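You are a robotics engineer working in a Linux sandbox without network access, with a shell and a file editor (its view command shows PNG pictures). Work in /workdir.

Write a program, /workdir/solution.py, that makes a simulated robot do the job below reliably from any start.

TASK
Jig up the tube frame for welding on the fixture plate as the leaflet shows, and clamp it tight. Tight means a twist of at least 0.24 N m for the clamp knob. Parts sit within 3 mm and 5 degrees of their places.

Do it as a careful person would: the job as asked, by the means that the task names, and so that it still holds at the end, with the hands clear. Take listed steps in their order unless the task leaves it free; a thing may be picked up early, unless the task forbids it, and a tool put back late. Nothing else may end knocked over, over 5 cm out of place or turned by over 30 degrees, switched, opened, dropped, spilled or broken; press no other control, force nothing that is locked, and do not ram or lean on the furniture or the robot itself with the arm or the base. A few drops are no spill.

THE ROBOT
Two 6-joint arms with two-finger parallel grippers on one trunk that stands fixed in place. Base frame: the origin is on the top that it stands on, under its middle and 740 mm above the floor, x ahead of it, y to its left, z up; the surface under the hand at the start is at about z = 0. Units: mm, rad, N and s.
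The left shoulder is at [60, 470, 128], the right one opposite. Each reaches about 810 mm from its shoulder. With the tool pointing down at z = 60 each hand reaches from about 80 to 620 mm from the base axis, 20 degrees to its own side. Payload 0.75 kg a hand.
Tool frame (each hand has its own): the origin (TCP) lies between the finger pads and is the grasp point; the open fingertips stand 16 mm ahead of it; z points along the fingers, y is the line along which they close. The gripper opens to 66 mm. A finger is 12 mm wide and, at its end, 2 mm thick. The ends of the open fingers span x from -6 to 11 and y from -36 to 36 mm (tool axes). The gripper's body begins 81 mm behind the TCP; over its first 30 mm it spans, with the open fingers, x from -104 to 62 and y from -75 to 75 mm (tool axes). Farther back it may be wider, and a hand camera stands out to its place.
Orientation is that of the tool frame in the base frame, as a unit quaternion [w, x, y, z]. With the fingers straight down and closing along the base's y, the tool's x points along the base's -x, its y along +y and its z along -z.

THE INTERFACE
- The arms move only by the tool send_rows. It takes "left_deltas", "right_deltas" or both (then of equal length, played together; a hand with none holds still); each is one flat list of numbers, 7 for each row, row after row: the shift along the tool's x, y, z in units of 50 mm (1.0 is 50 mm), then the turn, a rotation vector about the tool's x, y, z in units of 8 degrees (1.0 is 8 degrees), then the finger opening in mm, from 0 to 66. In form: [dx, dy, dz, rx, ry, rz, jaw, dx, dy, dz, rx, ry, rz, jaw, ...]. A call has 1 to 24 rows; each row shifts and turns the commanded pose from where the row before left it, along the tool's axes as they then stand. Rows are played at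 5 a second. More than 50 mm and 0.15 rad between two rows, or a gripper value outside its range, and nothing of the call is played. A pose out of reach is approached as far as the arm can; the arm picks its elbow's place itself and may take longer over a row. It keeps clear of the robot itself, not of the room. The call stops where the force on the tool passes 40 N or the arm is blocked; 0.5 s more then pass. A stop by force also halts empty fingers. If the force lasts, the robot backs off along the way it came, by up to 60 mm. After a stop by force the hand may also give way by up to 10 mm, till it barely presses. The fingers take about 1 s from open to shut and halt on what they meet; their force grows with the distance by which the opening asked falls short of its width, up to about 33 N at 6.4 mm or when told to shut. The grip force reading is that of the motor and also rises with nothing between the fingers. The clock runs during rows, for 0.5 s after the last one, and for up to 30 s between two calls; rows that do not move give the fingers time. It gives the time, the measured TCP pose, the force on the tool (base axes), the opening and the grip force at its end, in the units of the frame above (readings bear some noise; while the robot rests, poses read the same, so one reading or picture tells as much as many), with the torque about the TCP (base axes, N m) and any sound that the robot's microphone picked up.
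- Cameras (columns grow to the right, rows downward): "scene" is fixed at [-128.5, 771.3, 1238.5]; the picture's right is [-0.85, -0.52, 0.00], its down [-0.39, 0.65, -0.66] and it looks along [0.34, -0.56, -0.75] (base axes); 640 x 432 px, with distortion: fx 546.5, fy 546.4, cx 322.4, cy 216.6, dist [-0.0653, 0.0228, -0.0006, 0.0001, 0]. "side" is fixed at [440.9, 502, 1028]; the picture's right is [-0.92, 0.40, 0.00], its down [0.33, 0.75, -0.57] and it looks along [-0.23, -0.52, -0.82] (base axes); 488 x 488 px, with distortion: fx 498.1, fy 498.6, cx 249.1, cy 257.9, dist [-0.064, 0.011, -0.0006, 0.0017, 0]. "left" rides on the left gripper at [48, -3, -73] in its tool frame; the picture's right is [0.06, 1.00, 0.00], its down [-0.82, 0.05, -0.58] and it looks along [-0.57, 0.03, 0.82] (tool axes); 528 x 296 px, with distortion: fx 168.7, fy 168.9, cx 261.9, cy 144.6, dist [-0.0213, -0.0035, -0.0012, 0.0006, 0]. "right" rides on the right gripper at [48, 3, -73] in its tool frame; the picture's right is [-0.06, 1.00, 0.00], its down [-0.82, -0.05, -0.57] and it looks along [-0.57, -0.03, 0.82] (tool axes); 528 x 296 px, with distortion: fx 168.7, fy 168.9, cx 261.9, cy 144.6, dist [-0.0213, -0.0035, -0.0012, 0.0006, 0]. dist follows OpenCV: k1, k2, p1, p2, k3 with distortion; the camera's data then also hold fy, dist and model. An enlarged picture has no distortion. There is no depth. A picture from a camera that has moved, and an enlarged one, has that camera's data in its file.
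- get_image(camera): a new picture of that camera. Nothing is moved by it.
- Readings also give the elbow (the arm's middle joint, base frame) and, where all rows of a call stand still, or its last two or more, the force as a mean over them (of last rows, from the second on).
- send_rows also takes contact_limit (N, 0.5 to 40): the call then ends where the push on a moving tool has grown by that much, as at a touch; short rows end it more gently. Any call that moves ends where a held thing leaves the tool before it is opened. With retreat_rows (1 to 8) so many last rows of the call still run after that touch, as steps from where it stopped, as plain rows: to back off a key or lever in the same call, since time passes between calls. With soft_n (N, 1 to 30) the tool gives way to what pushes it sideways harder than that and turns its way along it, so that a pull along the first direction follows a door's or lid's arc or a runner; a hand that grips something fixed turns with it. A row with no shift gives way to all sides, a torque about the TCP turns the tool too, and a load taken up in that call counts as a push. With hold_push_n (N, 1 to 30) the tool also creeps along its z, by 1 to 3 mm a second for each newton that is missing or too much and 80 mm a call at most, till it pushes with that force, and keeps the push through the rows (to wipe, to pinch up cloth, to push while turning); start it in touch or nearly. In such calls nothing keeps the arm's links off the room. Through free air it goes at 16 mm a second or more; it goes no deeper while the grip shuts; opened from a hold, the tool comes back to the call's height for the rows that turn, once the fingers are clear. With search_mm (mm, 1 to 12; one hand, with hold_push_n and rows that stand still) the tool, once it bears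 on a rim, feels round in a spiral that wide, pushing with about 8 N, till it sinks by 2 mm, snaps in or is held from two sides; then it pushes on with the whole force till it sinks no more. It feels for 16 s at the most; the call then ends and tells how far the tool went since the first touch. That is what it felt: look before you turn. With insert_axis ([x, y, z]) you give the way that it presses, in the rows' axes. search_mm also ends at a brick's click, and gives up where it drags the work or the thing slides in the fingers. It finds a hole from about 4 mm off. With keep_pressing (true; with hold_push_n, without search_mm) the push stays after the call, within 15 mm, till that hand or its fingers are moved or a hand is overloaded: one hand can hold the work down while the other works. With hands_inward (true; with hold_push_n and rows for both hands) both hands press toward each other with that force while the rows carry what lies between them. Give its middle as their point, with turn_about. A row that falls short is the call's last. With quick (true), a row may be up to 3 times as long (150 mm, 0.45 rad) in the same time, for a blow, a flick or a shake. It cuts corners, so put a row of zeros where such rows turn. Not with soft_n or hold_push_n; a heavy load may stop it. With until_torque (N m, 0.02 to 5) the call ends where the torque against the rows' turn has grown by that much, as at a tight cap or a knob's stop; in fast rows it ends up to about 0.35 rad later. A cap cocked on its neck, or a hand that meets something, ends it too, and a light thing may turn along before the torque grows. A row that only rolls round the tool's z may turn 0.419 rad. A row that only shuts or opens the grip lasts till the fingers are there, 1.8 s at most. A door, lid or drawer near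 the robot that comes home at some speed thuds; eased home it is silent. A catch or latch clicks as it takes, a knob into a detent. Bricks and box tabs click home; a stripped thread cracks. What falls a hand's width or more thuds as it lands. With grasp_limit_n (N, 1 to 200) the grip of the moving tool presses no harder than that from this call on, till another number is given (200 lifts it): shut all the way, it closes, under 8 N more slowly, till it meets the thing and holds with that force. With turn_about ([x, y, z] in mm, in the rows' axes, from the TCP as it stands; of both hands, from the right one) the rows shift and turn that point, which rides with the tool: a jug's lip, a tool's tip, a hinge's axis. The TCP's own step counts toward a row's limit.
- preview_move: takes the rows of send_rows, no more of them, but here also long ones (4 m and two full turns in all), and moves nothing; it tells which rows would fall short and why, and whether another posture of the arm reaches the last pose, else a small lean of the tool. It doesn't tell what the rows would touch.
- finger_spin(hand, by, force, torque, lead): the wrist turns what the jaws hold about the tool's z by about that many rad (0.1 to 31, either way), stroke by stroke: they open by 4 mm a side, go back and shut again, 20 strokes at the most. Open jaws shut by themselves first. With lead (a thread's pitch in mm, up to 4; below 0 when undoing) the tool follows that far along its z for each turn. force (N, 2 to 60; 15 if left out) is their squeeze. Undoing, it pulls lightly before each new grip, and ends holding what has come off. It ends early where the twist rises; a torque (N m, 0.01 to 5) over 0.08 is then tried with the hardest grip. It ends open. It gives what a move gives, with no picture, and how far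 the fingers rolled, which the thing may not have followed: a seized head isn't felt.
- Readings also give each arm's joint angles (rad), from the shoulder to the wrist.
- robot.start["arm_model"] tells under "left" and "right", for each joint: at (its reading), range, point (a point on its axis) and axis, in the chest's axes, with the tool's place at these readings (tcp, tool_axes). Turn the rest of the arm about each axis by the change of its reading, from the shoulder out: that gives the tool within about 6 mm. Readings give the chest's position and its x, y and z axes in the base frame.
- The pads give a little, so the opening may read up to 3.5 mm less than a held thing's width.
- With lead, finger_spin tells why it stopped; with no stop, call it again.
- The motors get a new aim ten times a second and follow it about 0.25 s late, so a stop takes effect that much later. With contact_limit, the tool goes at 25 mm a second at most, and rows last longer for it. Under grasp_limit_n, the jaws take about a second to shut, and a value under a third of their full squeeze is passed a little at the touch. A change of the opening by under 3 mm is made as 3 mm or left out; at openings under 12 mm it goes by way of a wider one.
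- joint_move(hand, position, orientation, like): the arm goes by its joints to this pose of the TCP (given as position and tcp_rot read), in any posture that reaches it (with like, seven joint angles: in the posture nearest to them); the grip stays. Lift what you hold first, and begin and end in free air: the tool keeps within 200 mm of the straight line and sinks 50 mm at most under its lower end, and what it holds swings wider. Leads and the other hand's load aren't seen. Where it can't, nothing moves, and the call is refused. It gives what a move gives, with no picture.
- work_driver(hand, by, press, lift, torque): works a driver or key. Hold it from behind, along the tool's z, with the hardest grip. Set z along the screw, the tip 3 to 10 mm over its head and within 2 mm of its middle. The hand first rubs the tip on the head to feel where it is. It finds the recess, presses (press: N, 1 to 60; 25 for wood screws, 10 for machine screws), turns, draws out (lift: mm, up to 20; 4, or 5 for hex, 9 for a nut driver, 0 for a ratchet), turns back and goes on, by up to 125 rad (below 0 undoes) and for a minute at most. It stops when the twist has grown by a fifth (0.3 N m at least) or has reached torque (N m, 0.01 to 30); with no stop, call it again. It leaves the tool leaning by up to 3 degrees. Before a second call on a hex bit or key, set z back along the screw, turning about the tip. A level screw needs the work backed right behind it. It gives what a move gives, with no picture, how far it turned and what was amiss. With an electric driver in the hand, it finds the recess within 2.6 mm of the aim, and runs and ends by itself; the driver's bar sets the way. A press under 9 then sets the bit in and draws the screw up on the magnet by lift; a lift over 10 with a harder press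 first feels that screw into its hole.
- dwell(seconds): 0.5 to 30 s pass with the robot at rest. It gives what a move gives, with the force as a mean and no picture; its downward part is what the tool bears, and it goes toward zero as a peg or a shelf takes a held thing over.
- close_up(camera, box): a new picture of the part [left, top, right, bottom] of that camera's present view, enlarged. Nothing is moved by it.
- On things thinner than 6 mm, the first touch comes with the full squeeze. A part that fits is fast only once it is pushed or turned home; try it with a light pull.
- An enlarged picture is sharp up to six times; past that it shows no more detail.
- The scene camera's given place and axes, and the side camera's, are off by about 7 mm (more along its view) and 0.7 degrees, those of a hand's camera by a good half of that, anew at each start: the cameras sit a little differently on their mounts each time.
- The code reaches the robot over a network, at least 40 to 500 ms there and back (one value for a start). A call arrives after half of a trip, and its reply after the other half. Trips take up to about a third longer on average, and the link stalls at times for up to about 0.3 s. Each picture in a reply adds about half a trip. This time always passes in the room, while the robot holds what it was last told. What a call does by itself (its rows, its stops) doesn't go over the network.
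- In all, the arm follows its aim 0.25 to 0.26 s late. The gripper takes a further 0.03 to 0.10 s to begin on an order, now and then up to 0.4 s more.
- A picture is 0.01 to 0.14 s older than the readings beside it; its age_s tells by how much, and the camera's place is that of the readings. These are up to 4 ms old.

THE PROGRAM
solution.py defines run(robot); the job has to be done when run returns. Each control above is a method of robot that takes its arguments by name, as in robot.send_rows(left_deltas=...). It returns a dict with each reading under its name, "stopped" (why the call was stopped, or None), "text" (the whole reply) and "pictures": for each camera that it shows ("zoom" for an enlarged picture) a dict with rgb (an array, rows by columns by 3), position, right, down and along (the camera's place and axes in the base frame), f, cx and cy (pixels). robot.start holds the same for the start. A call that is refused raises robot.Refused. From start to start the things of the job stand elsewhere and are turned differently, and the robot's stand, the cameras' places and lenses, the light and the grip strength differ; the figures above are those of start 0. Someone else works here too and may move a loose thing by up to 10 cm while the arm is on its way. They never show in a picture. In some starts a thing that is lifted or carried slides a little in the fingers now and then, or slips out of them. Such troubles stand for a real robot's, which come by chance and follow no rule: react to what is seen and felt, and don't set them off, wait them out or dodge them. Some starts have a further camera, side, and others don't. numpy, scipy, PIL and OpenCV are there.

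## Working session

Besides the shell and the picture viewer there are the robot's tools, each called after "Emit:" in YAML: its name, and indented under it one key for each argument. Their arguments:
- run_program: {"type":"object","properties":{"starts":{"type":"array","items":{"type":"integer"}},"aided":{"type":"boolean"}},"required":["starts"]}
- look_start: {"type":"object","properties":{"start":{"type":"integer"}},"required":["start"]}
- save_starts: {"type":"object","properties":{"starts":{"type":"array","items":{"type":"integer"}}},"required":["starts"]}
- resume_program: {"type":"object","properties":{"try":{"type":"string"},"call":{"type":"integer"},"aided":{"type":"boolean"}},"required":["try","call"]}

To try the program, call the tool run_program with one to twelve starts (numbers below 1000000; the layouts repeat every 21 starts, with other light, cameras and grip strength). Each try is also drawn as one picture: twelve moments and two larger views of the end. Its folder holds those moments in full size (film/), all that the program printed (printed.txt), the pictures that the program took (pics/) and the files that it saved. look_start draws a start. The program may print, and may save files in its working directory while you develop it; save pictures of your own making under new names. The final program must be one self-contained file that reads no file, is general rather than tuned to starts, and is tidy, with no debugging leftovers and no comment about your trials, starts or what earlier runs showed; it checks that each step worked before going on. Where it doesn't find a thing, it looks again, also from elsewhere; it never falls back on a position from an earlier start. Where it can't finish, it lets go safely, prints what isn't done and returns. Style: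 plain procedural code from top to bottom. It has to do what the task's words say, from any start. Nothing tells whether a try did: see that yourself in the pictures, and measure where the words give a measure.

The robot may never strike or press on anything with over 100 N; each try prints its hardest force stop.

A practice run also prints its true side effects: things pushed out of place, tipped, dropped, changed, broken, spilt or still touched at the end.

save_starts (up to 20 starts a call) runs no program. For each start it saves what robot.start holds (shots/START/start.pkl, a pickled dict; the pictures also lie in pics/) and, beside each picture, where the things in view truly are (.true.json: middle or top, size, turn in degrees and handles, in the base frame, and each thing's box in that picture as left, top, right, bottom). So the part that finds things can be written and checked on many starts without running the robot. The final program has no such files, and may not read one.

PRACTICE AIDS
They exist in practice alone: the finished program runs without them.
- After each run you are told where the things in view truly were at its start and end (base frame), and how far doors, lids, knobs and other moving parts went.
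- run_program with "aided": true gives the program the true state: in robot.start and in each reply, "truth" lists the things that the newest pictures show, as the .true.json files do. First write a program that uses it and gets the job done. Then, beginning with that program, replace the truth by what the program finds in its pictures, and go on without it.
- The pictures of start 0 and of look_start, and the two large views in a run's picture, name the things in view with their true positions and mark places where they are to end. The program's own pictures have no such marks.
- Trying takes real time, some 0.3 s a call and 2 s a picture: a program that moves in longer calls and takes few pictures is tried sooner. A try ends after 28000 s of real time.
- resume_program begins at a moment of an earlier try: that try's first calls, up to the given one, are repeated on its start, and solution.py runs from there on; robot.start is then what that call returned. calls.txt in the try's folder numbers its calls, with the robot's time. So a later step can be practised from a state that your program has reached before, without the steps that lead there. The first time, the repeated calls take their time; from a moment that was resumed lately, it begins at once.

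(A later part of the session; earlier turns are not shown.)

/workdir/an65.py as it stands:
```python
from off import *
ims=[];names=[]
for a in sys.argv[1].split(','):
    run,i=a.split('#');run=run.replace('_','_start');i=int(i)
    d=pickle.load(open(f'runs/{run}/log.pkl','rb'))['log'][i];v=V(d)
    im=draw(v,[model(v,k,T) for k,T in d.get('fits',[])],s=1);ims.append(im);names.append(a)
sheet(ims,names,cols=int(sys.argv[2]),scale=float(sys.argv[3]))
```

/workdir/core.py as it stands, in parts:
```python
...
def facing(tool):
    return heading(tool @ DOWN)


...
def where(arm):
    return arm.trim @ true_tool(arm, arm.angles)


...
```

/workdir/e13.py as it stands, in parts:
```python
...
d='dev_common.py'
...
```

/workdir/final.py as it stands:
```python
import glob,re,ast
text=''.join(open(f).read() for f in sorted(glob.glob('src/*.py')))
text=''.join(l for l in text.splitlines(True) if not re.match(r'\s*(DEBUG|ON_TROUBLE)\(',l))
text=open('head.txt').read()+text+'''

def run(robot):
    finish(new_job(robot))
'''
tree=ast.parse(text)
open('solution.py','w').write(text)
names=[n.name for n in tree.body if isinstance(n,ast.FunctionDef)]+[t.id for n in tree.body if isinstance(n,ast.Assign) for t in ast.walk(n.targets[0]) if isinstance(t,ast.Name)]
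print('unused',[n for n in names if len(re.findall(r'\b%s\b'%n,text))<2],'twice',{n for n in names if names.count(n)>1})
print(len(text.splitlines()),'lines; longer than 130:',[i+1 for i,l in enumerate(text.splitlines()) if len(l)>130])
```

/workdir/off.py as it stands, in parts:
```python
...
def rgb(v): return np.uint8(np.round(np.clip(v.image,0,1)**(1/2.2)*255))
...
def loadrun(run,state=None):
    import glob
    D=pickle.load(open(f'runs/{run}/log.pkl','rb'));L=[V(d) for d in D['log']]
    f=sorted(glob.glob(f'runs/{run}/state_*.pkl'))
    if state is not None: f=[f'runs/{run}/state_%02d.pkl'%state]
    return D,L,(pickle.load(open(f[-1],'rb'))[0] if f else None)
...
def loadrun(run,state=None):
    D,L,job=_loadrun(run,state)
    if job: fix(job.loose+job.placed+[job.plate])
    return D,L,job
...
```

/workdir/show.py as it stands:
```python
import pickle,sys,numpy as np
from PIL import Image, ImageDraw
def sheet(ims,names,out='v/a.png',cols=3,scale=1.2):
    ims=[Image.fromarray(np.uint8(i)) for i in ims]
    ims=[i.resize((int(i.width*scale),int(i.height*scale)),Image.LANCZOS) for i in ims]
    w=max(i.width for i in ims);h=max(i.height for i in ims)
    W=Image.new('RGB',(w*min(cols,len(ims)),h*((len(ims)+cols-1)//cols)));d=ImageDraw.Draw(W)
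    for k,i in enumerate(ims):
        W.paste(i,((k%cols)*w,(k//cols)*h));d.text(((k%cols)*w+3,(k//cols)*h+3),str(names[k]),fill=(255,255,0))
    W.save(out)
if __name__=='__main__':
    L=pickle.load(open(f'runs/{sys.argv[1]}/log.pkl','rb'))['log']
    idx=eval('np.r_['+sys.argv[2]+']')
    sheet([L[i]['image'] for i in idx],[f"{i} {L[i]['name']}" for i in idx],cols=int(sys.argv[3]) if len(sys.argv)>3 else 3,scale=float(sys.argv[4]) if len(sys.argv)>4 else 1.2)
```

Emit:
run_program:
  starts: [33,34,35,37,38,39,41,42,43,44,46,49]

```text
start 33: the program ran to its end; ended at 977 s after 670 calls; force stops 0; side effects: none; picture: runs/057_start33/film.png
truly, at the start (base frame, mm): round stop middle [388.0, -394.0, 23.0], turned -88.0 degrees; round stop middle [390.0, -451.0, 23.0], turned -88.0 degrees; round stop middle [391.0, -508.0, 23.0], turned -88.0 degrees; round stop middle [443.0, -392.0, 23.0], turned -88.0 degrees; round stop middle [445.0, -449.0, 23.0], turned -88.0 degrees; round stop middle [446.0, -506.0, 23.0], turned -88.0 degrees; fence bar middle [268.0, -397.0, 20.0], turned -88.0 degrees; fence bar middle [270.0, -454.0, 20.0], turned -88.0 degrees; long tube middle [286.0, -9.0, 13.0], turned 5.0 degrees; long tube middle [297.0, 55.0, 13.0], turned -2.0 degrees; short tube middle [250.0, 104.0, 13.0], turned 4.0 degrees; short tube middle [416.0, 137.0, 13.0], turned -12.0 degrees; short tube middle [317.0, 214.0, 13.0], turned 6.0 degrees; clamp strap middle [474.0, -44.0, 5.0], turned -84.0 degrees; clamp strap middle [466.0, -254.0, 5.0], turned -88.0 degrees; clamp knob middle [226.0, -518.0, 41.0], turned -88.0 degrees
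truly, at the end (base frame, mm): round stop middle [400.0, -125.0, 35.0], turned -89.0 degrees; round stop middle [250.0, -175.0, 35.0], turned -89.0 degrees; round stop middle [400.0, -275.0, 35.0], turned -79.0 degrees; round stop middle [200.0, -125.0, 35.0], turned -89.0 degrees; round stop middle [350.0, -225.0, 35.0], turned -89.0 degrees; round stop middle [200.0, -275.0, 35.0], turned -88.0 degrees; fence bar middle [300.0, -75.0, 32.0], turned -90.0 degrees; fence bar middle [300.0, -325.0, 32.0], turned -90.0 degrees; long tube middle [376.0, -199.0, 45.0], turned 90.0 degrees; long tube middle [225.0, -199.0, 45.0], turned -89.0 degrees; short tube middle [302.0, -300.0, 45.0], turned 0.0 degrees; short tube middle [302.0, -201.0, 45.0], turned 0.0 degrees; short tube middle [300.0, -99.0, 45.0], turned 0.0 degrees; clamp strap middle [300.0, -124.0, 62.0], turned 0.0 degrees; clamp strap middle [300.0, -275.0, 62.0], turned 180.0 degrees; clamp knob middle [300.0, -275.0, 60.0], turned -168.0 degrees
The frame is jigged up and clamped.

start 34: the program ran to its end; ended at 978 s after 669 calls; force stops 0; side effects: none; picture: runs/057_start34/film.png
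truly, at the start (base frame, mm): round stop middle [391.0, -400.0, 23.0], turned -81.0 degrees; round stop middle [401.0, -456.0, 23.0], turned -81.0 degrees; round stop middle [410.0, -512.0, 23.0], turned -81.0 degrees; round stop middle [445.0, -391.0, 23.0], turned -81.0 degrees; round stop middle [455.0, -447.0, 23.0], turned -81.0 degrees; round stop middle [464.0, -503.0, 23.0], turned -81.0 degrees; fence bar middle [273.0, -420.0, 20.0], turned -81.0 degrees; fence bar middle [282.0, -476.0, 20.0], turned -81.0 degrees; long tube middle [181.0, -20.0, 13.0], turned 11.0 degrees; long tube middle [293.0, 57.0, 13.0], turned 4.0 degrees; short tube middle [258.0, 112.0, 13.0], turned -4.0 degrees; short tube middle [490.0, 90.0, 13.0], turned -4.0 degrees; short tube middle [328.0, 178.0, 13.0], turned -5.0 degrees; clamp strap middle [467.0, -45.0, 5.0], turned -77.0 degrees; clamp strap middle [479.0, -248.0, 5.0], turned -85.0 degrees; clamp knob middle [248.0, -545.0, 41.0], turned -81.0 degrees
truly, at the end (base frame, mm): round stop middle [200.0, -124.0, 35.0], turned -79.0 degrees; round stop middle [250.0, -175.0, 35.0], turned -80.0 degrees; round stop middle [200.0, -275.0, 35.0], turned -79.0 degrees; round stop middle [400.0, -124.0, 35.0], turned -79.0 degrees; round stop middle [350.0, -224.0, 35.0], turned -79.0 degrees; round stop middle [401.0, -274.0, 35.0], turned -81.0 degrees; fence bar middle [300.0, -75.0, 32.0], turned -90.0 degrees; fence bar middle [300.0, -325.0, 32.0], turned -90.0 degrees; long tube middle [376.0, -201.0, 45.0], turned 90.0 degrees; long tube middle [225.0, -199.0, 45.0], turned 91.0 degrees; short tube middle [301.0, -301.0, 45.0], turned 0.0 degrees; short tube middle [300.0, -200.0, 45.0], turned 0.0 degrees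; short tube middle [300.0, -99.0, 45.0], turned 0.0 degrees; clamp strap middle [300.0, -125.0, 62.0], turned 180.0 degrees; clamp strap middle [300.0, -274.0, 62.0], turned -180.0 degrees; clamp knob middle [300.0, -275.0, 60.0], turned -105.0 degrees
The frame is jigged up and clamped.

start 35: the program ran to its end; ended at 1291 s after 761 calls; force stops 1, the hardest at 44 N; side effects: none; picture: runs/057_start35/film.png
truly, at the start (base frame, mm): round stop middle [412.0, -417.0, 23.0], turned -89.0 degrees; round stop middle [413.0, -474.0, 23.0], turned -89.0 degrees; round stop middle [415.0, -531.0, 23.0], turned -89.0 degrees; round stop middle [467.0, -416.0, 23.0], turned -89.0 degrees; round stop middle [468.0, -473.0, 23.0], turned -89.0 degrees; round stop middle [470.0, -530.0, 23.0], turned -89.0 degrees; fence bar middle [292.0, -420.0, 20.0], turned -89.0 degrees; fence bar middle [293.0, -477.0, 20.0], turned -89.0 degrees; long tube middle [224.0, -3.0, 13.0], turned -4.0 degrees; long tube middle [287.0, 53.0, 13.0], turned 2.0 degrees; short tube middle [217.0, 120.0, 13.0], turned -1.0 degrees; short tube middle [402.0, 139.0, 13.0], turned -29.0 degrees; short tube middle [224.0, 195.0, 13.0], turned -6.0 degrees; clamp strap middle [486.0, -59.0, 5.0], turned -80.0 degrees; clamp strap middle [479.0, -259.0, 5.0], turned -101.0 degrees; clamp knob middle [250.0, -541.0, 41.0], turned -89.0 degrees
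truly, at the end (base frame, mm): round stop middle [400.0, -125.0, 35.0], turned -85.0 degrees; round stop middle [250.0, -175.0, 35.0], turned -88.0 degrees; round stop middle [400.0, -275.0, 35.0], turned -91.0 degrees; round stop middle [200.0, -125.0, 35.0], turned 11.0 degrees; round stop middle [350.0, -225.0, 35.0], turned -89.0 degrees; round stop middle [200.0, -275.0, 35.0], turned -88.0 degrees; fence bar middle [300.0, -75.0, 32.0], turned -90.0 degrees; fence bar middle [300.0, -325.0, 32.0], turned -90.0 degrees; long tube middle [376.0, -199.0, 45.0], turned -90.0 degrees; long tube middle [225.0, -199.0, 45.0], turned 91.0 degrees; short tube middle [300.0, -301.0, 45.0], turned 0.0 degrees; short tube middle [302.0, -99.0, 45.0], turned 0.0 degrees; short tube middle [301.0, -200.0, 45.0], turned 0.0 degrees; clamp strap middle [301.0, -275.0, 62.0], turned 0.0 degrees; clamp strap middle [300.0, -125.0, 62.0], turned 180.0 degrees; clamp knob middle [300.0, -275.0, 60.0], turned -111.0 degrees
16 found
Mishap: the stop slipped out of the fingers.
Mishap: the stop slipped out of the fingers.
Mishap: stopped in row 6 (right hand): the force on the tool passed its limit at 44 N (the readings are from after the stop); the commanded pose is now the measured one.
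The frame is jigged up and clamped.

start 37: the program ran to its end; ended at 1029 s after 686 calls; force stops 0; side effects: none; picture: runs/057_start37/film.png
truly, at the start (base frame, mm): round stop middle [419.0, -402.0, 23.0], turned -85.0 degrees; round stop middle [424.0, -459.0, 23.0], turned -85.0 degrees; round stop middle [429.0, -516.0, 23.0], turned -85.0 degrees; round stop middle [473.0, -397.0, 23.0], turned -85.0 degrees; round stop middle [479.0, -454.0, 23.0], turned -85.0 degrees; round stop middle [484.0, -511.0, 23.0], turned -85.0 degrees; fence bar middle [299.0, -413.0, 20.0], turned -85.0 degrees; fence bar middle [304.0, -470.0, 20.0], turned -85.0 degrees; long tube middle [213.0, -13.0, 13.0], turned 9.0 degrees; long tube middle [287.0, 51.0, 13.0], turned -1.0 degrees; short tube middle [204.0, 114.0, 13.0], turned -6.0 degrees; short tube middle [421.0, 135.0, 13.0], turned -19.0 degrees; short tube middle [175.0, 174.0, 13.0], turned 2.0 degrees; clamp strap middle [494.0, -39.0, 5.0], turned -86.0 degrees; clamp strap middle [497.0, -243.0, 5.0], turned -93.0 degrees; clamp knob middle [265.0, -537.0, 41.0], turned -85.0 degrees
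truly, at the end (base frame, mm): round stop middle [400.0, -125.0, 35.0], turned -84.0 degrees; round stop middle [250.0, -175.0, 35.0], turned -83.0 degrees; round stop middle [400.0, -275.0, 35.0], turned -82.0 degrees; round stop middle [200.0, -124.0, 35.0], turned -79.0 degrees; round stop middle [350.0, -225.0, 35.0], turned -83.0 degrees; round stop middle [200.0, -275.0, 35.0], turned -83.0 degrees; fence bar middle [300.0, -75.0, 32.0], turned -90.0 degrees; fence bar middle [300.0, -325.0, 32.0], turned -90.0 degrees; long tube middle [376.0, -199.0, 45.0], turned 90.0 degrees; long tube middle [224.0, -199.0, 45.0], turned -90.0 degrees; short tube middle [301.0, -299.0, 45.0], turned 0.0 degrees; short tube middle [302.0, -200.0, 45.0], turned 0.0 degrees; short tube middle [300.0, -99.0, 45.0], turned 0.0 degrees; clamp strap middle [299.0, -125.0, 62.0], turned 0.0 degrees; clamp strap middle [300.0, -274.0, 62.0], turned 180.0 degrees; clamp knob middle [300.0, -275.0, 60.0], turned -151.0 degrees
16 found
The frame is jigged up and clamped.

start 38: the program ran to its end; ended at 1191 s after 740 calls; force stops 0; side effects: none; picture: runs/057_start38/film.png
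truly, at the start (base frame, mm): round stop middle [398.0, -403.0, 23.0], turned -88.0 degrees; round stop middle [400.0, -460.0, 23.0], turned -88.0 degrees; round stop middle [402.0, -517.0, 23.0], turned -88.0 degrees; round stop middle [452.0, -401.0, 23.0], turned -88.0 degrees; round stop middle [455.0, -458.0, 23.0], turned -88.0 degrees; round stop middle [457.0, -515.0, 23.0], turned -88.0 degrees; fence bar middle [278.0, -407.0, 20.0], turned -88.0 degrees; fence bar middle [280.0, -464.0, 20.0], turned -88.0 degrees; long tube middle [304.0, -11.0, 13.0], turned -2.0 degrees; long tube middle [275.0, 54.0, 13.0], turned -2.0 degrees; short tube middle [213.0, 114.0, 13.0], turned 3.0 degrees; short tube middle [496.0, 77.0, 13.0], turned -13.0 degrees; short tube middle [342.0, 210.0, 13.0], turned -22.0 degrees; clamp strap middle [458.0, -49.0, 5.0], turned -90.0 degrees; clamp strap middle [481.0, -273.0, 5.0], turned -85.0 degrees; clamp knob middle [237.0, -529.0, 41.0], turned -88.0 degrees
truly, at the end (base frame, mm): round stop middle [400.0, -125.0, 35.0], turned -87.0 degrees; round stop middle [250.0, -175.0, 35.0], turned -86.0 degrees; round stop middle [400.0, -275.0, 35.0], turned -87.0 degrees; round stop middle [200.0, -125.0, 35.0], turned -86.0 degrees; round stop middle [350.0, -225.0, 35.0], turned -86.0 degrees; round stop middle [200.0, -275.0, 35.0], turned -86.0 degrees; fence bar middle [300.0, -75.0, 32.0], turned -90.0 degrees; fence bar middle [300.0, -325.0, 32.0], turned -90.0 degrees; long tube middle [376.0, -201.0, 45.0], turned -90.0 degrees; long tube middle [224.0, -200.0, 45.0], turned -90.0 degrees; short tube middle [299.0, -200.0, 45.0], turned 0.0 degrees; short tube middle [301.0, -301.0, 45.0], turned 0.0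 degrees; short tube middle [301.0, -100.0, 45.0], turned 0.0 degrees; clamp strap middle [301.0, -124.0, 62.0], turned -179.0 degrees; clamp strap middle [301.0, -275.0, 62.0], turned 180.0 degrees; clamp knob middle [300.0, -275.0, 60.0], turned -55.0 degrees
16 found
Mishap: the fingers missed the short tube.
The frame is jigged up and clamped.

start 39: the program ran to its end; ended at 1194 s after 707 calls; force stops 0; side effects: none; picture: runs/057_start39/film.png
truly, at the start (base frame, mm): round stop middle [419.0, -427.0, 23.0], turned -92.0 degrees; round stop middle [417.0, -484.0, 23.0], turned -92.0 degrees; round stop middle [415.0, -541.0, 23.0], turned -92.0 degrees; round stop middle [474.0, -429.0, 23.0], turned -92.0 degrees; round stop middle [472.0, -486.0, 23.0], turned -92.0 degrees; round stop middle [470.0, -543.0, 23.0], turned -92.0 degrees; fence bar middle [299.0, -423.0, 20.0], turned -92.0 degrees; fence bar middle [297.0, -479.0, 20.0], turned -92.0 degrees; long tube middle [250.0, -1.0, 13.0], turned 1.0 degrees; long tube middle [313.0, 48.0, 13.0], turned 2.0 degrees; short tube middle [155.0, 110.0, 13.0], turned 6.0 degrees; short tube middle [401.0, 135.0, 13.0], turned -1.0 degrees; short tube middle [210.0, 200.0, 13.0], turned 12.0 degrees; clamp strap middle [454.0, -37.0, 5.0], turned -89.0 degrees; clamp strap middle [480.0, -251.0, 5.0], turned -98.0 degrees; clamp knob middle [250.0, -541.0, 41.0], turned -92.0 degrees
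truly, at the end (base frame, mm): round stop middle [400.0, -125.0, 35.0], turned -93.0 degrees; round stop middle [250.0, -175.0, 35.0], turned -93.0 degrees; round stop middle [400.0, -275.0, 35.0], turned -93.0 degrees; round stop middle [200.0, -125.0, 35.0], turned -92.0 degrees; round stop middle [350.0, -225.0, 35.0], turned -93.0 degrees; round stop middle [200.0, -275.0, 35.0], turned -92.0 degrees; fence bar middle [300.0, -75.0, 32.0], turned -90.0 degrees; fence bar middle [300.0, -325.0, 32.0], turned -90.0 degrees; long tube middle [376.0, -200.0, 45.0], turned 90.0 degrees; long tube middle [224.0, -199.0, 45.0], turned 90.0 degrees; short tube middle [299.0, -301.0, 45.0], turned 0.0 degrees; short tube middle [300.0, -100.0, 45.0], turned 0.0 degrees; short tube middle [299.0, -200.0, 45.0], turned 1.0 degrees; clamp strap middle [300.0, -276.0, 62.0], turned 0.0 degrees; clamp strap middle [300.0, -125.0, 62.0], turned -180.0 degrees; clamp knob middle [300.0, -125.0, 60.0], turned -117.0 degrees
Mishap: the fingers missed the short tube.
The frame is jigged up and clamped.

start 41: the program ran to its end; ended at 1177 s after 712 calls; force stops 0; side effects: none; picture: runs/057_start41/film.png
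truly, at the start (base frame, mm): round stop middle [404.0, -407.0, 23.0], turned -93.0 degrees; round stop middle [401.0, -464.0, 23.0], turned -93.0 degrees; round stop middle [398.0, -521.0, 23.0], turned -93.0 degrees; round stop middle [459.0, -410.0, 23.0], turned -93.0 degrees; round stop middle [456.0, -467.0, 23.0], turned -93.0 degrees; round stop middle [452.0, -524.0, 23.0], turned -93.0 degrees; fence bar middle [284.0, -401.0, 20.0], turned -93.0 degrees; fence bar middle [281.0, -457.0, 20.0], turned -93.0 degrees; long tube middle [316.0, 5.0, 13.0], turned 0.0 degrees; long tube middle [281.0, 61.0, 13.0], turned 0.0 degrees; short tube middle [245.0, 112.0, 13.0], turned 2.0 degrees; short tube middle [464.0, 123.0, 13.0], turned -15.0 degrees; short tube middle [234.0, 172.0, 13.0], turned 3.0 degrees; clamp strap middle [475.0, -20.0, 5.0], turned -90.0 degrees; clamp strap middle [464.0, -247.0, 5.0], turned -86.0 degrees; clamp knob middle [232.0, -518.0, 41.0], turned -93.0 degrees
truly, at the end (base frame, mm): round stop middle [400.0, -125.0, 35.0], turned -94.0 degrees; round stop middle [250.0, -175.0, 35.0], turned -95.0 degrees; round stop middle [400.0, -275.0, 35.0], turned -96.0 degrees; round stop middle [200.0, -125.0, 35.0], turned 169.0 degrees; round stop middle [350.0, -225.0, 35.0], turned -100.0 degrees; round stop middle [200.0, -275.0, 35.0], turned -94.0 degrees; fence bar middle [300.0, -75.0, 32.0], turned -90.0 degrees; fence bar middle [300.0, -325.0, 32.0], turned -90.0 degrees; long tube middle [376.0, -199.0, 45.0], turned 90.0 degrees; long tube middle [225.0, -199.0, 45.0], turned 91.0 degrees; short tube middle [301.0, -99.0, 45.0], turned 0.0 degrees; short tube middle [301.0, -301.0, 45.0], turned 0.0 degrees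; short tube middle [300.0, -199.0, 45.0], turned 0.0 degrees; clamp strap middle [301.0, -125.0, 62.0], turned 0.0 degrees; clamp strap middle [301.0, -275.0, 62.0], turned -180.0 degrees; clamp knob middle [300.0, -275.0, 60.0], turned -115.0 degrees
Mishap: the stop cannot be measured in the fingers.
Mishap: the short tube is not where it was.
The frame is jigged up and clamped.

start 42: the program ran to its end; ended at 1094 s after 702 calls; force stops 0; side effects: none; picture: runs/057_start42/film.png
truly, at the start (base frame, mm): round stop middle [419.0, -424.0, 23.0], turned -91.0 degrees; round stop middle [418.0, -481.0, 23.0], turned -91.0 degrees; round stop middle [416.0, -538.0, 23.0], turned -91.0 degrees; round stop middle [474.0, -425.0, 23.0], turned -91.0 degrees; round stop middle [473.0, -482.0, 23.0], turned -91.0 degrees; round stop middle [471.0, -539.0, 23.0], turned -91.0 degrees; fence bar middle [299.0, -421.0, 20.0], turned -91.0 degrees; fence bar middle [298.0, -478.0, 20.0], turned -91.0 degrees; long tube middle [295.0, -5.0, 13.0], turned 0.0 degrees; long tube middle [223.0, 57.0, 13.0], turned -2.0 degrees; short tube middle [238.0, 118.0, 13.0], turned -3.0 degrees; short tube middle [391.0, 150.0, 13.0], turned 33.0 degrees; short tube middle [166.0, 172.0, 13.0], turned 6.0 degrees; clamp strap middle [453.0, -17.0, 5.0], turned -79.0 degrees; clamp strap middle [466.0, -264.0, 5.0], turned -99.0 degrees; clamp knob middle [251.0, -540.0, 41.0], turned -91.0 degrees
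truly, at the end (base frame, mm): round stop middle [400.0, -125.0, 35.0], turned -91.0 degrees; round stop middle [200.0, -125.0, 35.0], turned -89.0 degrees; round stop middle [400.0, -275.0, 35.0], turned -91.0 degrees; round stop middle [250.0, -175.0, 35.0], turned -91.0 degrees; round stop middle [350.0, -225.0, 35.0], turned -91.0 degrees; round stop middle [200.0, -275.0, 35.0], turned -91.0 degrees; fence bar middle [300.0, -75.0, 32.0], turned -90.0 degrees; fence bar middle [300.0, -325.0, 32.0], turned -90.0 degrees; long tube middle [376.0, -200.0, 45.0], turned 90.0 degrees; long tube middle [225.0, -199.0, 45.0], turned -89.0 degrees; short tube middle [302.0, -300.0, 45.0], turned 0.0 degrees; short tube middle [301.0, -199.0, 45.0], turned 0.0 degrees; short tube middle [302.0, -99.0, 45.0], turned 0.0 degrees; clamp strap middle [301.0, -124.0, 62.0], turned 0.0 degrees; clamp strap middle [301.0, -275.0, 62.0], turned 180.0 degrees; clamp knob middle [300.0, -275.0, 60.0], turned -108.0 degrees
Mishap: the fingers missed the long tube.
The frame is jigged up and clamped.

start 43: the program ran to its end; ended at 1102 s after 713 calls; force stops 0; side effects: none; picture: runs/057_start43/film.png
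truly, at the start (base frame, mm): round stop middle [407.0, -391.0, 23.0], turned -82.0 degrees; round stop middle [415.0, -448.0, 23.0], turned -82.0 degrees; round stop middle [423.0, -504.0, 23.0], turned -82.0 degrees; round stop middle [462.0, -384.0, 23.0], turned -82.0 degrees; round stop middle [469.0, -440.0, 23.0], turned -82.0 degrees; round stop middle [477.0, -497.0, 23.0], turned -82.0 degrees; fence bar middle [288.0, -408.0, 20.0], turned -82.0 degrees; fence bar middle [296.0, -464.0, 20.0], turned -82.0 degrees; long tube middle [303.0, 2.0, 13.0], turned 0.0 degrees; long tube middle [290.0, 56.0, 13.0], turned -3.0 degrees; short tube middle [150.0, 113.0, 13.0], turned 2.0 degrees; short tube middle [432.0, 149.0, 13.0], turned -21.0 degrees; short tube middle [233.0, 188.0, 13.0], turned -12.0 degrees; clamp strap middle [465.0, -31.0, 5.0], turned -83.0 degrees; clamp strap middle [491.0, -219.0, 5.0], turned -86.0 degrees; clamp knob middle [260.0, -533.0, 41.0], turned -82.0 degrees
truly, at the end (base frame, mm): round stop middle [200.0, -125.0, 35.0], turned -80.0 degrees; round stop middle [251.0, -175.0, 35.0], turned -79.0 degrees; round stop middle [401.0, -275.0, 35.0], turned -79.0 degrees; round stop middle [400.0, -124.0, 35.0], turned -81.0 degrees; round stop middle [350.0, -225.0, 35.0], turned -81.0 degrees; round stop middle [200.0, -275.0, 35.0], turned 170.0 degrees; fence bar middle [300.0, -75.0, 32.0], turned -90.0 degrees; fence bar middle [300.0, -325.0, 32.0], turned -90.0 degrees; long tube middle [376.0, -199.0, 45.0], turned 90.0 degrees; long tube middle [225.0, -201.0, 45.0], turned -89.0 degrees; short tube middle [301.0, -99.0, 45.0], turned 0.0 degrees; short tube middle [301.0, -301.0, 45.0], turned 0.0 degrees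; short tube middle [302.0, -200.0, 45.0], turned 0.0 degrees; clamp strap middle [300.0, -125.0, 62.0], turned 0.0 degrees; clamp strap middle [300.0, -275.0, 62.0], turned -180.0 degrees; clamp knob middle [300.0, -275.0, 60.0], turned -52.0 degrees
Mishap: the stop slipped out of the fingers.
The frame is jigged up and clamped.

start 44: the program ran to its end; ended at 1104 s after 752 calls; force stops 0; side effects: none; picture: runs/057_start44/film.png
truly, at the start (base frame, mm): round stop middle [404.0, -407.0, 23.0], turned -90.0 degrees; round stop middle [404.0, -464.0, 23.0], turned -90.0 degrees; round stop middle [403.0, -521.0, 23.0], turned -90.0 degrees; round stop middle [459.0, -408.0, 23.0], turned -90.0 degrees; round stop middle [459.0, -465.0, 23.0], turned -90.0 degrees; round stop middle [458.0, -522.0, 23.0], turned -90.0 degrees; fence bar middle [284.0, -406.0, 20.0], turned -90.0 degrees; fence bar middle [284.0, -463.0, 20.0], turned -90.0 degrees; long tube middle [187.0, -33.0, 13.0], turned -2.0 degrees; long tube middle [279.0, 38.0, 13.0], turned -13.0 degrees; short tube middle [232.0, 116.0, 13.0], turned 4.0 degrees; short tube middle [420.0, 146.0, 13.0], turned -1.0 degrees; short tube middle [227.0, 184.0, 13.0], turned 2.0 degrees; clamp strap middle [462.0, -31.0, 5.0], turned -83.0 degrees; clamp strap middle [482.0, -252.0, 5.0], turned -96.0 degrees; clamp knob middle [238.0, -526.0, 41.0], turned -90.0 degrees
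truly, at the end (base frame, mm): round stop middle [400.0, -125.0, 35.0], turned -91.0 degrees; round stop middle [250.0, -175.0, 35.0], turned -91.0 degrees; round stop middle [400.0, -275.0, 35.0], turned -91.0 degrees; round stop middle [200.0, -125.0, 35.0], turned -92.0 degrees; round stop middle [350.0, -225.0, 35.0], turned -92.0 degrees; round stop middle [200.0, -275.0, 35.0], turned -91.0 degrees; fence bar middle [300.0, -75.0, 32.0], turned -90.0 degrees; fence bar middle [300.0, -325.0, 32.0], turned -90.0 degrees; long tube middle [376.0, -201.0, 45.0], turned -90.0 degrees; long tube middle [224.0, -201.0, 45.0], turned -90.0 degrees; short tube middle [300.0, -300.0, 45.0], turned 0.0 degrees; short tube middle [301.0, -99.0, 45.0], turned 0.0 degrees; short tube middle [300.0, -200.0, 45.0], turned 0.0 degrees; clamp strap middle [300.0, -125.0, 62.0], turned -180.0 degrees; clamp strap middle [300.0, -275.0, 62.0], turned 180.0 degrees; clamp knob middle [300.0, -275.0, 60.0], turned -117.0 degrees
Mishap: the short tube does not sit.
The frame is jigged up and clamped.

start 46: the program ran to its end; ended at 1047 s after 722 calls; force stops 0; side effects: none; picture: runs/057_start46/film.png
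truly, at the start (base frame, mm): round stop middle [415.0, -419.0, 23.0], turned -87.0 degrees; round stop middle [418.0, -476.0, 23.0], turned -87.0 degrees; round stop middle [421.0, -533.0, 23.0], turned -87.0 degrees; round stop middle [470.0, -416.0, 23.0], turned -87.0 degrees; round stop middle [473.0, -473.0, 23.0], turned -87.0 degrees; round stop middle [476.0, -530.0, 23.0], turned -87.0 degrees; fence bar middle [295.0, -426.0, 20.0], turned -87.0 degrees; fence bar middle [298.0, -483.0, 20.0], turned -87.0 degrees; long tube middle [270.0, -11.0, 13.0], turned 2.0 degrees; long tube middle [278.0, 50.0, 13.0], turned 3.0 degrees; short tube middle [232.0, 105.0, 13.0], turned -3.0 degrees; short tube middle [383.0, 138.0, 13.0], turned 31.0 degrees; short tube middle [172.0, 162.0, 13.0], turned 8.0 degrees; clamp strap middle [481.0, -42.0, 5.0], turned -89.0 degrees; clamp strap middle [467.0, -234.0, 5.0], turned -98.0 degrees; clamp knob middle [257.0, -548.0, 41.0], turned -87.0 degrees
truly, at the end (base frame, mm): round stop middle [400.0, -125.0, 35.0], turned -86.0 degrees; round stop middle [250.0, -175.0, 35.0], turned -84.0 degrees; round stop middle [400.0, -275.0, 35.0], turned -86.0 degrees; round stop middle [200.0, -125.0, 35.0], turned -86.0 degrees; round stop middle [350.0, -225.0, 35.0], turned -87.0 degrees; round stop middle [200.0, -275.0, 35.0], turned -86.0 degrees; fence bar middle [300.0, -75.0, 32.0], turned -90.0 degrees; fence bar middle [300.0, -325.0, 32.0], turned -90.0 degrees; long tube middle [376.0, -199.0, 45.0], turned 90.0 degrees; long tube middle [225.0, -199.0, 45.0], turned 90.0 degrees; short tube middle [300.0, -301.0, 45.0], turned 0.0 degrees; short tube middle [302.0, -200.0, 45.0], turned 0.0 degrees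; short tube middle [302.0, -99.0, 45.0], turned 0.0 degrees; clamp strap middle [300.0, -274.0, 62.0], turned 0.0 degrees; clamp strap middle [300.0, -126.0, 62.0], turned 180.0 degrees; clamp knob middle [300.0, -275.0, 60.0], turned -90.0 degrees
16 found
The frame is jigged up and clamped.

start 49: the program ran to its end; ended at 1070 s after 714 calls; force stops 0; side effects: none; picture: runs/057_start49/film.png
truly, at the start (base frame, mm): round stop middle [395.0, -400.0, 23.0], turned -89.0 degrees; round stop middle [396.0, -457.0, 23.0], turned -89.0 degrees; round stop middle [398.0, -514.0, 23.0], turned -89.0 degrees; round stop middle [450.0, -399.0, 23.0], turned -89.0 degrees; round stop middle [451.0, -456.0, 23.0], turned -89.0 degrees; round stop middle [453.0, -513.0, 23.0], turned -89.0 degrees; fence bar middle [275.0, -402.0, 20.0], turned -89.0 degrees; fence bar middle [276.0, -459.0, 20.0], turned -89.0 degrees; long tube middle [246.0, -14.0, 13.0], turned 1.0 degrees; long tube middle [282.0, 35.0, 13.0], turned -2.0 degrees; short tube middle [255.0, 98.0, 13.0], turned -10.0 degrees; short tube middle [472.0, 121.0, 13.0], turned -15.0 degrees; short tube middle [181.0, 193.0, 13.0], turned 4.0 degrees; clamp strap middle [486.0, -27.0, 5.0], turned -86.0 degrees; clamp strap middle [481.0, -245.0, 5.0], turned -98.0 degrees; clamp knob middle [233.0, -523.0, 41.0], turned -89.0 degrees
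truly, at the end (base frame, mm): round stop middle [400.0, -125.0, 35.0], turned -88.0 degrees; round stop middle [250.0, -175.0, 35.0], turned -88.0 degrees; round stop middle [400.0, -275.0, 35.0], turned -90.0 degrees; round stop middle [200.0, -125.0, 35.0], turned -87.0 degrees; round stop middle [350.0, -225.0, 35.0], turned -90.0 degrees; round stop middle [200.0, -275.0, 35.0], turned -88.0 degrees; fence bar middle [300.0, -75.0, 32.0], turned -90.0 degrees; fence bar middle [300.0, -325.0, 32.0], turned -90.0 degrees; long tube middle [376.0, -199.0, 45.0], turned 90.0 degrees; long tube middle [225.0, -201.0, 45.0], turned -89.0 degrees; short tube middle [301.0, -301.0, 45.0], turned 0.0 degrees; short tube middle [299.0, -100.0, 45.0], turned 0.0 degrees; short tube middle [300.0, -199.0, 45.0], turned 0.0 degrees; clamp strap middle [301.0, -275.0, 62.0], turned 0.0 degrees; clamp strap middle [300.0, -125.0, 62.0], turned -180.0 degrees; clamp knob middle [300.0, -275.0, 60.0], turned -77.0 degrees
Mishap: the long tube slipped out of the fingers.
Mishap: the knob slipped out of the fingers.
The frame is jigged up and clamped.
```

```bash
cd /workdir; python3 - <<'E'
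import glob,re
for f in sorted(glob.glob('runs/057_start*/notes.txt')):
    t=open(f).read();out=[]
    for part in re.split(r'STATE 1[56] ',t)[1:]:
        tw=re.findall(r'twist knob \S+ (\S+)',part);z=re.findall(r'measure knob sh(\S+) .* (\S+)\]\n',part)
        out.append('twist %s lastz %s minshare %s'%(tw[-1] if tw else None,z[-1][1],min(s for s,_ in z)))
    print(f[14:16],' | '.join(out))
E
for s in 35 41 44; do echo == $s; grep -vE "anchor|preview|twist" runs/057_start$s/notes.txt | grep -B7 -A3 "FAIL" | cut -c1-165 | head -42; done
```

```text
33 twist 0.50 lastz 62.9 minshare 0.65 | twist 0.63 lastz 63.5 minshare 0.73
34 twist 0.44 lastz 62.8 minshare 0.61 | twist 0.48 lastz 62.3 minshare 0.69
35 twist 0.47 lastz 62.4 minshare 0.66 | twist 0.58 lastz 62.4 minshare 0.71
37 twist 0.46 lastz 62.7 minshare 0.74 | twist 0.46 lastz 63.2 minshare 0.67
38 twist 0.48 lastz 62.9 minshare 0.74 | twist 0.45 lastz 62.9 minshare 0.73
39 twist 0.49 lastz 62.7 minshare 0.68 | twist 0.58 lastz 62.6 minshare 0.69
41 twist 0.44 lastz 62.8 minshare 0.69 | twist 0.64 lastz 62.7 minshare 0.73
42 twist 0.44 lastz 62.7 minshare 0.72 | twist 0.54 lastz 63.4 minshare 0.73
43 twist 0.43 lastz 62.6 minshare 0.74 | twist 0.49 lastz 63.1 minshare 0.76
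44 twist 0.44 lastz 62.5 minshare 0.67 | twist 0.48 lastz 62.5 minshare 0.74
46 twist 0.44 lastz 62.5 minshare 0.71 | twist 0.48 lastz 62.6 minshare 0.68
49 twist 0.44 lastz 63.1 minshare 0.69 | twist 0.56 lastz 62.7 minshare 0.69
== 35
41 trim plate sh0.93 n121 #27 [-0.2 0.2 -0.2 0.0 0.0 0.0]
41 measure stop sh0.94 n95 #28 [0.2 -0.1 0.1 0.0 -0.0 2.0] [100.2 74.9 20.1]
41 STATE 1 call 76
42 examine stop sh0.85 n86 #30
46 grasp stop [-0.3 -1.0 -1.5 -0.0 -0.0 0.0] 22.9 pitch 0 yaw 90
46 grip stop sh0.91 n62 #31 [-0.1 -0.1 0.0 -0.0 -0.0 0.0]
47 TROUBLE right the stop slipped out of the fingers [435.6 -371.7 100.4] 0.0 rows 15 [-0.3 0.4 -0.5] [-0.2 0.0 0.0] 
47 FAIL stop the stop slipped out of the fingers call 87
47 STATE 50 call 87
52 pin stop sh0.69 n247 #36 [490.9 -416.3 31.3] [-57.0 -0.1 -1.2] 179.3
54 examine stop sh0.75 n86 #38
58 grasp stop [-1.0 -0.2 -3.3 -0.1 -0.2 0.0] 22.8 pitch 90 yaw -5
58 grip stop sh0.82 n61 #39 [-0.1 0.9 0.2 0.0 -0.0 0.0]
58 TROUBLE right the stop slipped out of the fingers [494.6 -415.9 57.8] 11.1 rows 5 [-1.7 -0.8 -3.5] [-0.6 -2.1 0.3] 
58 FAIL stop the stop slipped out of the fingers call 112
58 STATE 51 call 112
65 pin stop sh0.74 n258 #44 [492.3 -414.8 31.2] [-57.0 0.0 0.2] -1.2
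67 examine stop sh0.78 n87 #46
69 TROUBLE right stopped in row 6 (right hand): the force on the tool passed its limit at 44 N (the reading [508.5 -415.4 91.4] 44.3 rows 6 [-2.9 -1.1 3.3] [0.5 -11.
69 FAIL stop stopped in row 6 (right hand): the force on the tool passed its limit at 44 N (t call 136
69 STATE 52 call 136
74 pin stop sh0.77 n271 #51 [492.5 -414.9 31.0] [-57.0 -0.0 0.7] -5.6
76 examine stop sh0.83 n90 #53
== 41
43 examine stop sh0.85 n86 #30
47 grasp stop [0.3 -0.0 -1.2 0.2 -0.1 0.5] 22.8 pitch 0 yaw 91
47 grip stop sh0.96 n65 #31 [-0.2 -0.5 0.3 0.0 -0.0 -0.0]
50 bring stop [0.0 -0.2 0.2 0.0 -0.2 0.2] 3.3
50 trim plate sh0.91 n106 #32 [0.3 0.1 0.1 0.0 -0.0 0.0]
50 slid? stop 0.37 0.34 0.56
50 grip stop sh0.37 n26 #33 [-0.5 -0.2 -0.0 0.0 0.0 -0.0]
50 FAIL stop the stop cannot be measured in the fingers call 91
50 STATE 50 call 91
53 bring stop [-2.0 1.9 9.2 -2.0 1.9 9.2] 17.2
54 bring stop [-2.6 2.5 12.8 -2.6 2.5 12.8] 23.1
--
206 bring long tube [0.9 -1.8 4.2 0.9 0.3 5.5] 19.1
207 wiggle long tube [1.0 -1.3 3.5 1.0 0.0 5.8] 15.4
207 urged long tube 4.7 15.4
207 seated long tube [0.8 -0.6 2.2 -0.1 -0.6 0.3]
211 trim plate sh0.95 n181 #96 [0.2 0.3 0.1 0.0 0.0 -0.0]
211 measure long tube sh0.99 n159 #97 [-0.4 -1.5 -0.1 0.1 -0.5 1.0] [-73.5 -0.4 24.9]
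211 STATE 10 call 333
213 FAIL short tube the short tube is not where it was call 337
213 STATE 51 call 337
226 examine short tube sh0.91 n186 #109
231 grasp short tube [0.0 0.4 -2.7 -0.0 -0.1 -0.1] 24.4 pitch 0 yaw -15
== 44
230 bring short tube [-1.1 -1.3 -2.4 -1.1 -1.3 -3.3] -2.8
231 bring short tube [0.3 -1.2 -0.6 0.3 -1.1 -1.1] 2.1
232 bring short tube [-0.1 2.1 -0.0 -0.1 2.0 -0.5] 2.3
233 bring short tube [0.0 1.6 4.0 0.0 1.5 4.2] 25.5
233 seated short tube [0.0 -0.5 1.6 0.3 -0.1 -0.0]
237 trim plate sh0.96 n138 #100 [-0.4 -0.3 -0.6 0.0 0.1 -0.0]
237 measure short tube sh0.63 n52 #101 [-0.0 -0.9 0.0 -0.0 -0.1 0.1] [-0.0 -100.9 25.0]
237 FAIL short tube the short tube does not sit call 365
237 STATE 50 call 365
242 pin short tube sh0.60 n204 #106 [325.5 -306.8 43.4] [-0.2 -0.0 57.0] -0.6
244 examine short tube sh0.74 n169 #108
```

```bash
cd /workdir && python3 an65.py 057_41#31,057_41#33,057_44#101,057_44#106,057_44#108,057_35#46 3 0.95; grep -vE "anchor|twist" runs/057_start41/notes.txt | sed -n '/STATE 50/,/STATE 2 /p' | cut -c1-140 | head -24;  grep -vE "anchor|twist" runs/057_start44/notes.txt | sed -n '/STATE 50/,/STATE 11 /p' | grep -v bring | cut -c1-140 | head -24; grep "44 N" runs/057_start35/notes.txt | head -1 | cut -c100-300;  grep -vE "anchor|twist" runs/057_start35/notes.txt | sed -n '/STATE 52/,/STATE 2 /p' | grep -v bring | cut -c1-140 | head
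```

```text
50 STATE 50 call 91
53 bring stop [-2.0 1.9 9.2 -2.0 1.9 9.2] 17.2
54 bring stop [-2.6 2.5 12.8 -2.6 2.5 12.8] 23.1
58 examine stop sh0.95 n97 #36
62 grasp stop [0.2 -1.3 -1.8 -0.1 -0.0 0.4] 22.8 pitch 0 yaw 90
62 grip stop sh0.97 n65 #37 [0.1 -0.8 -0.2 0.0 0.0 -0.0]
65 bring stop [0.2 -0.2 -0.8 0.2 -0.2 -0.8] 3.9
65 trim plate sh0.96 n107 #38 [0.1 0.0 0.2 -0.0 -0.0 0.0]
65 slid? stop 0.95 0.95 0.95
65 grip stop sh0.95 n69 #39 [0.3 0.4 0.2 0.0 -0.0 0.0]
66 bring stop [0.1 -0.0 -0.9 0.1 -0.0 -0.9] 3.4
67 bring stop [0.2 0.1 0.0 0.2 0.1 0.0] 3.1
68 bring stop [0.1 -0.6 0.7 0.1 -0.6 0.7] 2.8
69 bring stop [0.1 -0.2 2.2 0.1 -0.2 2.2] 14.0
69 seated stop [-0.0 -0.3 -0.3 0.2 -0.1 -0.0]
73 trim plate sh0.96 n151 #40 [0.2 0.2 0.1 0.0 0.0 0.0]
73 measure stop sh0.97 n98 #41 [-0.1 0.4 -0.2 0.1 0.0 2.0] [-100.1 75.4 19.8]
73 STATE 2 call 126
237 STATE 50 call 365
242 pin short tube sh0.60 n204 #106 [325.5 -306.8 43.4] [-0.2 -0.0 57.0] -0.6
244 examine short tube sh0.74 n169 #108
248 grasp short tube [-0.0 -0.3 0.0 0.0 -0.1 0.3] 24.6 pitch 42 yaw -0
248 grip short tube sh0.66 n55 #109 [0.1 -0.6 0.1 0.0 0.0 0.0]
256 examine short tube sh0.90 n173 #111
256 preview right [212.2 0.2 31.5] 0 0.5 every row is in reach
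262 grasp short tube [-0.6 -0.5 -0.7 -0.0 0.0 -0.2] 24.3 pitch 0 yaw 0
262 grip short tube sh0.85 n79 #112 [0.8 -0.2 -0.4 0.0 -0.3 -0.0]
265 trim plate sh1.00 n70 #113 [-0.6 -0.3 -0.3 -0.0 0.0 0.0]
265 slid? short tube 0.70 0.74 0.80
265 grip short tube sh0.74 n69 #114 [0.1 -0.8 0.0 -0.0 0.0 -0.1]
272 seated short tube [0.3 -0.8 -1.3 0.1 -0.6 0.1]
276 trim plate sh0.95 n139 #115 [-0.3 -0.2 -0.5 0.1 0.1 -0.0]
276 measure short tube sh0.82 n79 #116 [-1.1 -0.6 0.1 -0.0 0.2 0.4] [-1.1 -100.6 25.1]
277 trim plate sh0.98 n138 #117 [-0.3 -0.2 -0.7 0.0 0.1 -0.0]
277 measure short tube sh0.74 n71 #118 [-1.4 -0.8 0.0 0.0 -0.1 0.1] [-1.4 -100.8 25.0]
278 trim plate sh0.91 n160 #119 [0.0 0.4 0.2 0.1 0.1 -0.0]
278 measure long tube sh1.00 n172 #120 [-1.2 0.5 -0.0 -0.0 0.0 0.1] [-75.5 -1.2 25.0]
279 trim plate sh0.89 n167 #121 [-0.1 -0.2 -0.2 0.2 0.1 0.1]
279 measure long tube sh0.98 n177 #122 [-0.1 0.4 0.1 0.0 -0.0 0.4] [75.4 0.1 25.1]
279 STATE 11 call 436
 reading [508.5 -415.4 91.4] 44.3 rows 6 [-2.9 -1.1 3.3] [0.5 -11.0 0.0] 
69 STATE 52 call 136
74 pin stop sh0.77 n271 #51 [492.5 -414.9 31.0] [-57.0 -0.0 0.7] -5.6
75 preview right [197.7 -119.9 53.0] -90 5.0 every row is in reach
76 examine stop sh0.83 n90 #53
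81 grasp stop [-0.5 0.8 -2.3 -0.3 0.2 0.3] 22.8 pitch 112 yaw -5
81 grip stop sh0.92 n58 #54 [0.1 1.2 0.2 0.0 0.1 0.0]
92 pin stop sh0.71 n258 #58 [274.0 -98.2 43.9] [-57.0 -0.0 0.0] -4.5
93 examine stop sh0.80 n105 #60
97 grasp stop [0.6 0.3 -1.6 0.0 0.1 0.0] 22.8 pitch 48 yaw 0
97 grip stop sh0.79 n75 #61 [0.1 1.1 0.3 -0.0 -0.0 0.0]
```

View /workdir/v/a.png

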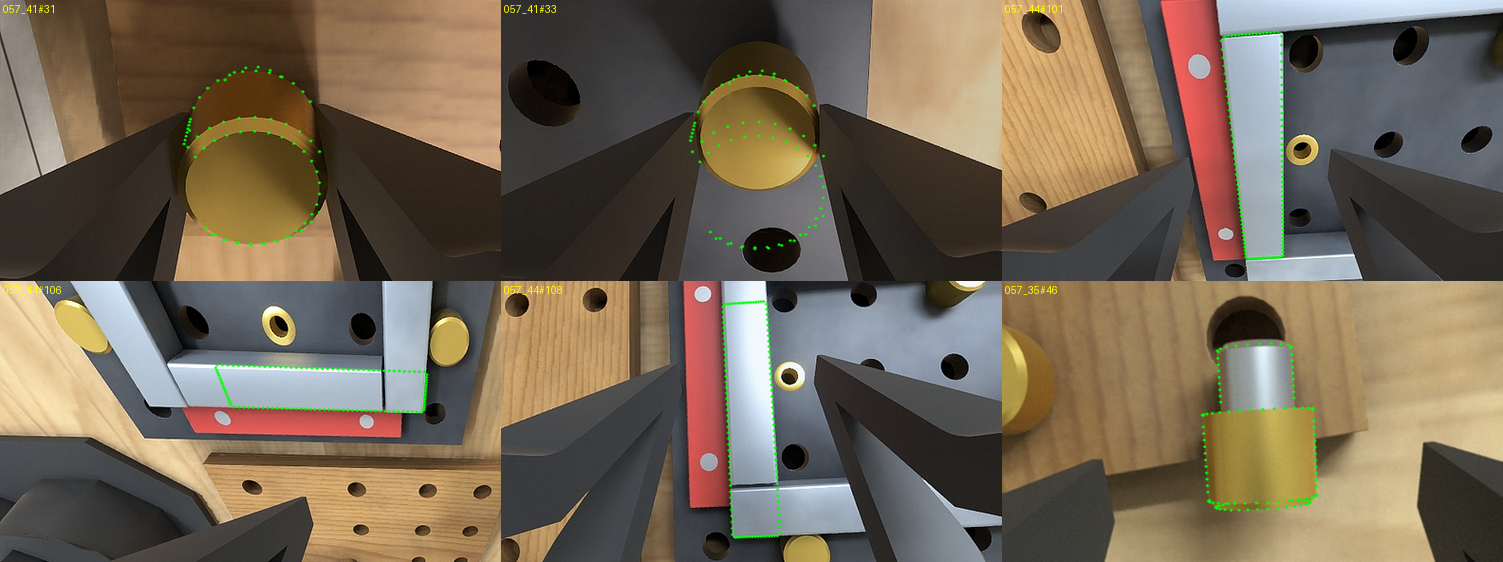

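```bash
cd /workdir && cat > an71.py <<'E'
from off import *
D,L,job=loadrun('057_start35',52)
C=D['calls']
for k in range(64,71):
    c=C[k];T=c['true'];print(k,c['n'],T[:3,3].round(),'yaw %.0f'%facing(T),'z',T[:3,2].round(2),c['angles'].round(2),c['r']['right_force'],c['r']['right_moment'])
a=job.right;T=where(a);print('after',T[:3,3].round(),T[:3,2].round(2),facing(T),a.angles.round(2));print(job.failed[-1].round(2))
i=[k for k,v in enumerate(L) if v.name=='scene'];print(i)
sheet([rgb(L[i[2]]),rgb(L[45])],['scene','45'],cols=2,scale=1)
E
python3 an71.py; sed -n '133,138p' runs/057_start35/calls.txt | cut -c1-200; python3 - <<'E'
import glob,re,collections
S=collections.defaultdict(list)
for f in sorted(glob.glob('/workdir/runs/03[67]_start*/notes.txt')+glob.glob('/workdir/runs/05[04-7]_start*/notes.txt')):
    for m in re.finditer(r'measure ([a-z ]+) sh([\d.]+) n(\d+) (#\d+)',open(f).read()): S[m[1]].append((float(m[2]),f[14:17]+'_'+f[23:-10]+m[4]))
for k in S: print(k,len(S[k]),sorted(S[k])[:7])
E
```

```text
64 5 [ 509. -418.  169.] yaw 0 z [ 0.   -0.01 -1.  ] [ 0.12  0.33  1.32 -0.01  1.49  0.05] [-11.5, -1.8, -4.3] [-0.05, -0.21, 0.02]
65 8 [ 301. -401.  241.] yaw -0 z [ 0. -0. -1.] [ 0.28 -0.36  1.89 -0.01  1.61  0.22] [8.2, 0.9, 3.0] [0.02, -0.19, -0.01]
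66 9 [ 503. -416.   99.] yaw -5 z [-0.39  0.04 -0.92] [0.09 0.65 1.09 0.08 1.8  0.11] [-18.8, -0.2, 7.2] [0.04, -2.31, -0.06]
67 1 [ 509. -416.   93.] yaw -5 z [-0.36  0.05 -0.93] [0.09 0.64 1.11 0.07 1.75 0.11] [-1.9, -1.8, 29.6] [0.29, -5.01, -0.26]
68 6 [ 511. -415.   90.] yaw -5 z [-0.34  0.05 -0.94] [0.09 0.64 1.12 0.07 1.72 0.11] [-2.1, -1.1, 36.3] [0.21, -6.13, -0.32]
69 6 [ 510. -416.  131.] yaw -5 z [-0.33  0.05 -0.94] [0.09 0.6  1.04 0.07 1.83 0.12] [-1.7, -0.6, -5.4] [-0.02, -0.28, 0.03]
70 4 [ 535. -418.  184.] yaw -0 z [-0.18  0.   -0.98] [0.1  0.59 0.85 0.02 1.88 0.05] [-2.1, -0.6, -4.9] [0.06, -0.24, 0.0]
after [ 508. -415.   91.] [-0.34  0.04 -0.94] -5.031678561016582 [0.09 0.63 1.13 0.07 1.72 0.11]
[[  -1.      0.08   -0.02  493.92]
 [   0.08    1.      0.   -416.52]
 [   0.02    0.     -1.     39.19]
 [   0.      0.      0.      1.  ]]
[32, 40, 47]
133 264.8 s close_up
134 265.9 s send_rows
135 267.8 s send_rows
136 270.1 s send_rows
137 270.3 s close_up
138 272.3 s send_rows
stop 270 [(0.81, '050_27#49'), (0.81, '054_40#49'), (0.82, '036_10#79'), (0.83, '036_10#72'), (0.83, '050_20#78'), (0.84, '050_27#56'), (0.84, '050_32#56')]
fence 89 [(0.85, '057_38#70'), (0.86, '050_14#70'), (0.86, '050_15#85'), (0.86, '050_20#85'), (0.86, '050_20#92'), (0.86, '050_29#78'), (0.86, '050_30#77')]
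long tube 115 [(0.87, '050_31#91'), (0.89, '050_20#138'), (0.9, '057_39#124'), (0.92, '036_12#84'), (0.92, '054_50#91'), (0.93, '050_28#84'), (0.93, '057_39#126')]
short tube 153 [(0.34, '055_52#1'), (0.63, '057_44#101'), (0.7, '057_44#142'), (0.73, '057_43#116'), (0.74, '057_44#118'), (0.76, '037_17#129'), (0.8, '037_17#119')]
strap 109 [(0.36, '054_47#168'), (0.51, '054_52#277'), (0.82, '057_34#135'), (0.84, '054_45#146'), (0.85, '050_27#144'), (0.86, '050_28#139'), (0.87, '037_22#145')]
knob 625 [(0.31, '054_52#250'), (0.44, '054_50#157'), (0.53, '054_50#165'), (0.61, '036_7#144'), (0.61, '057_34#143'), (0.63, '036_7#157'), (0.63, '054_48#160')]
```

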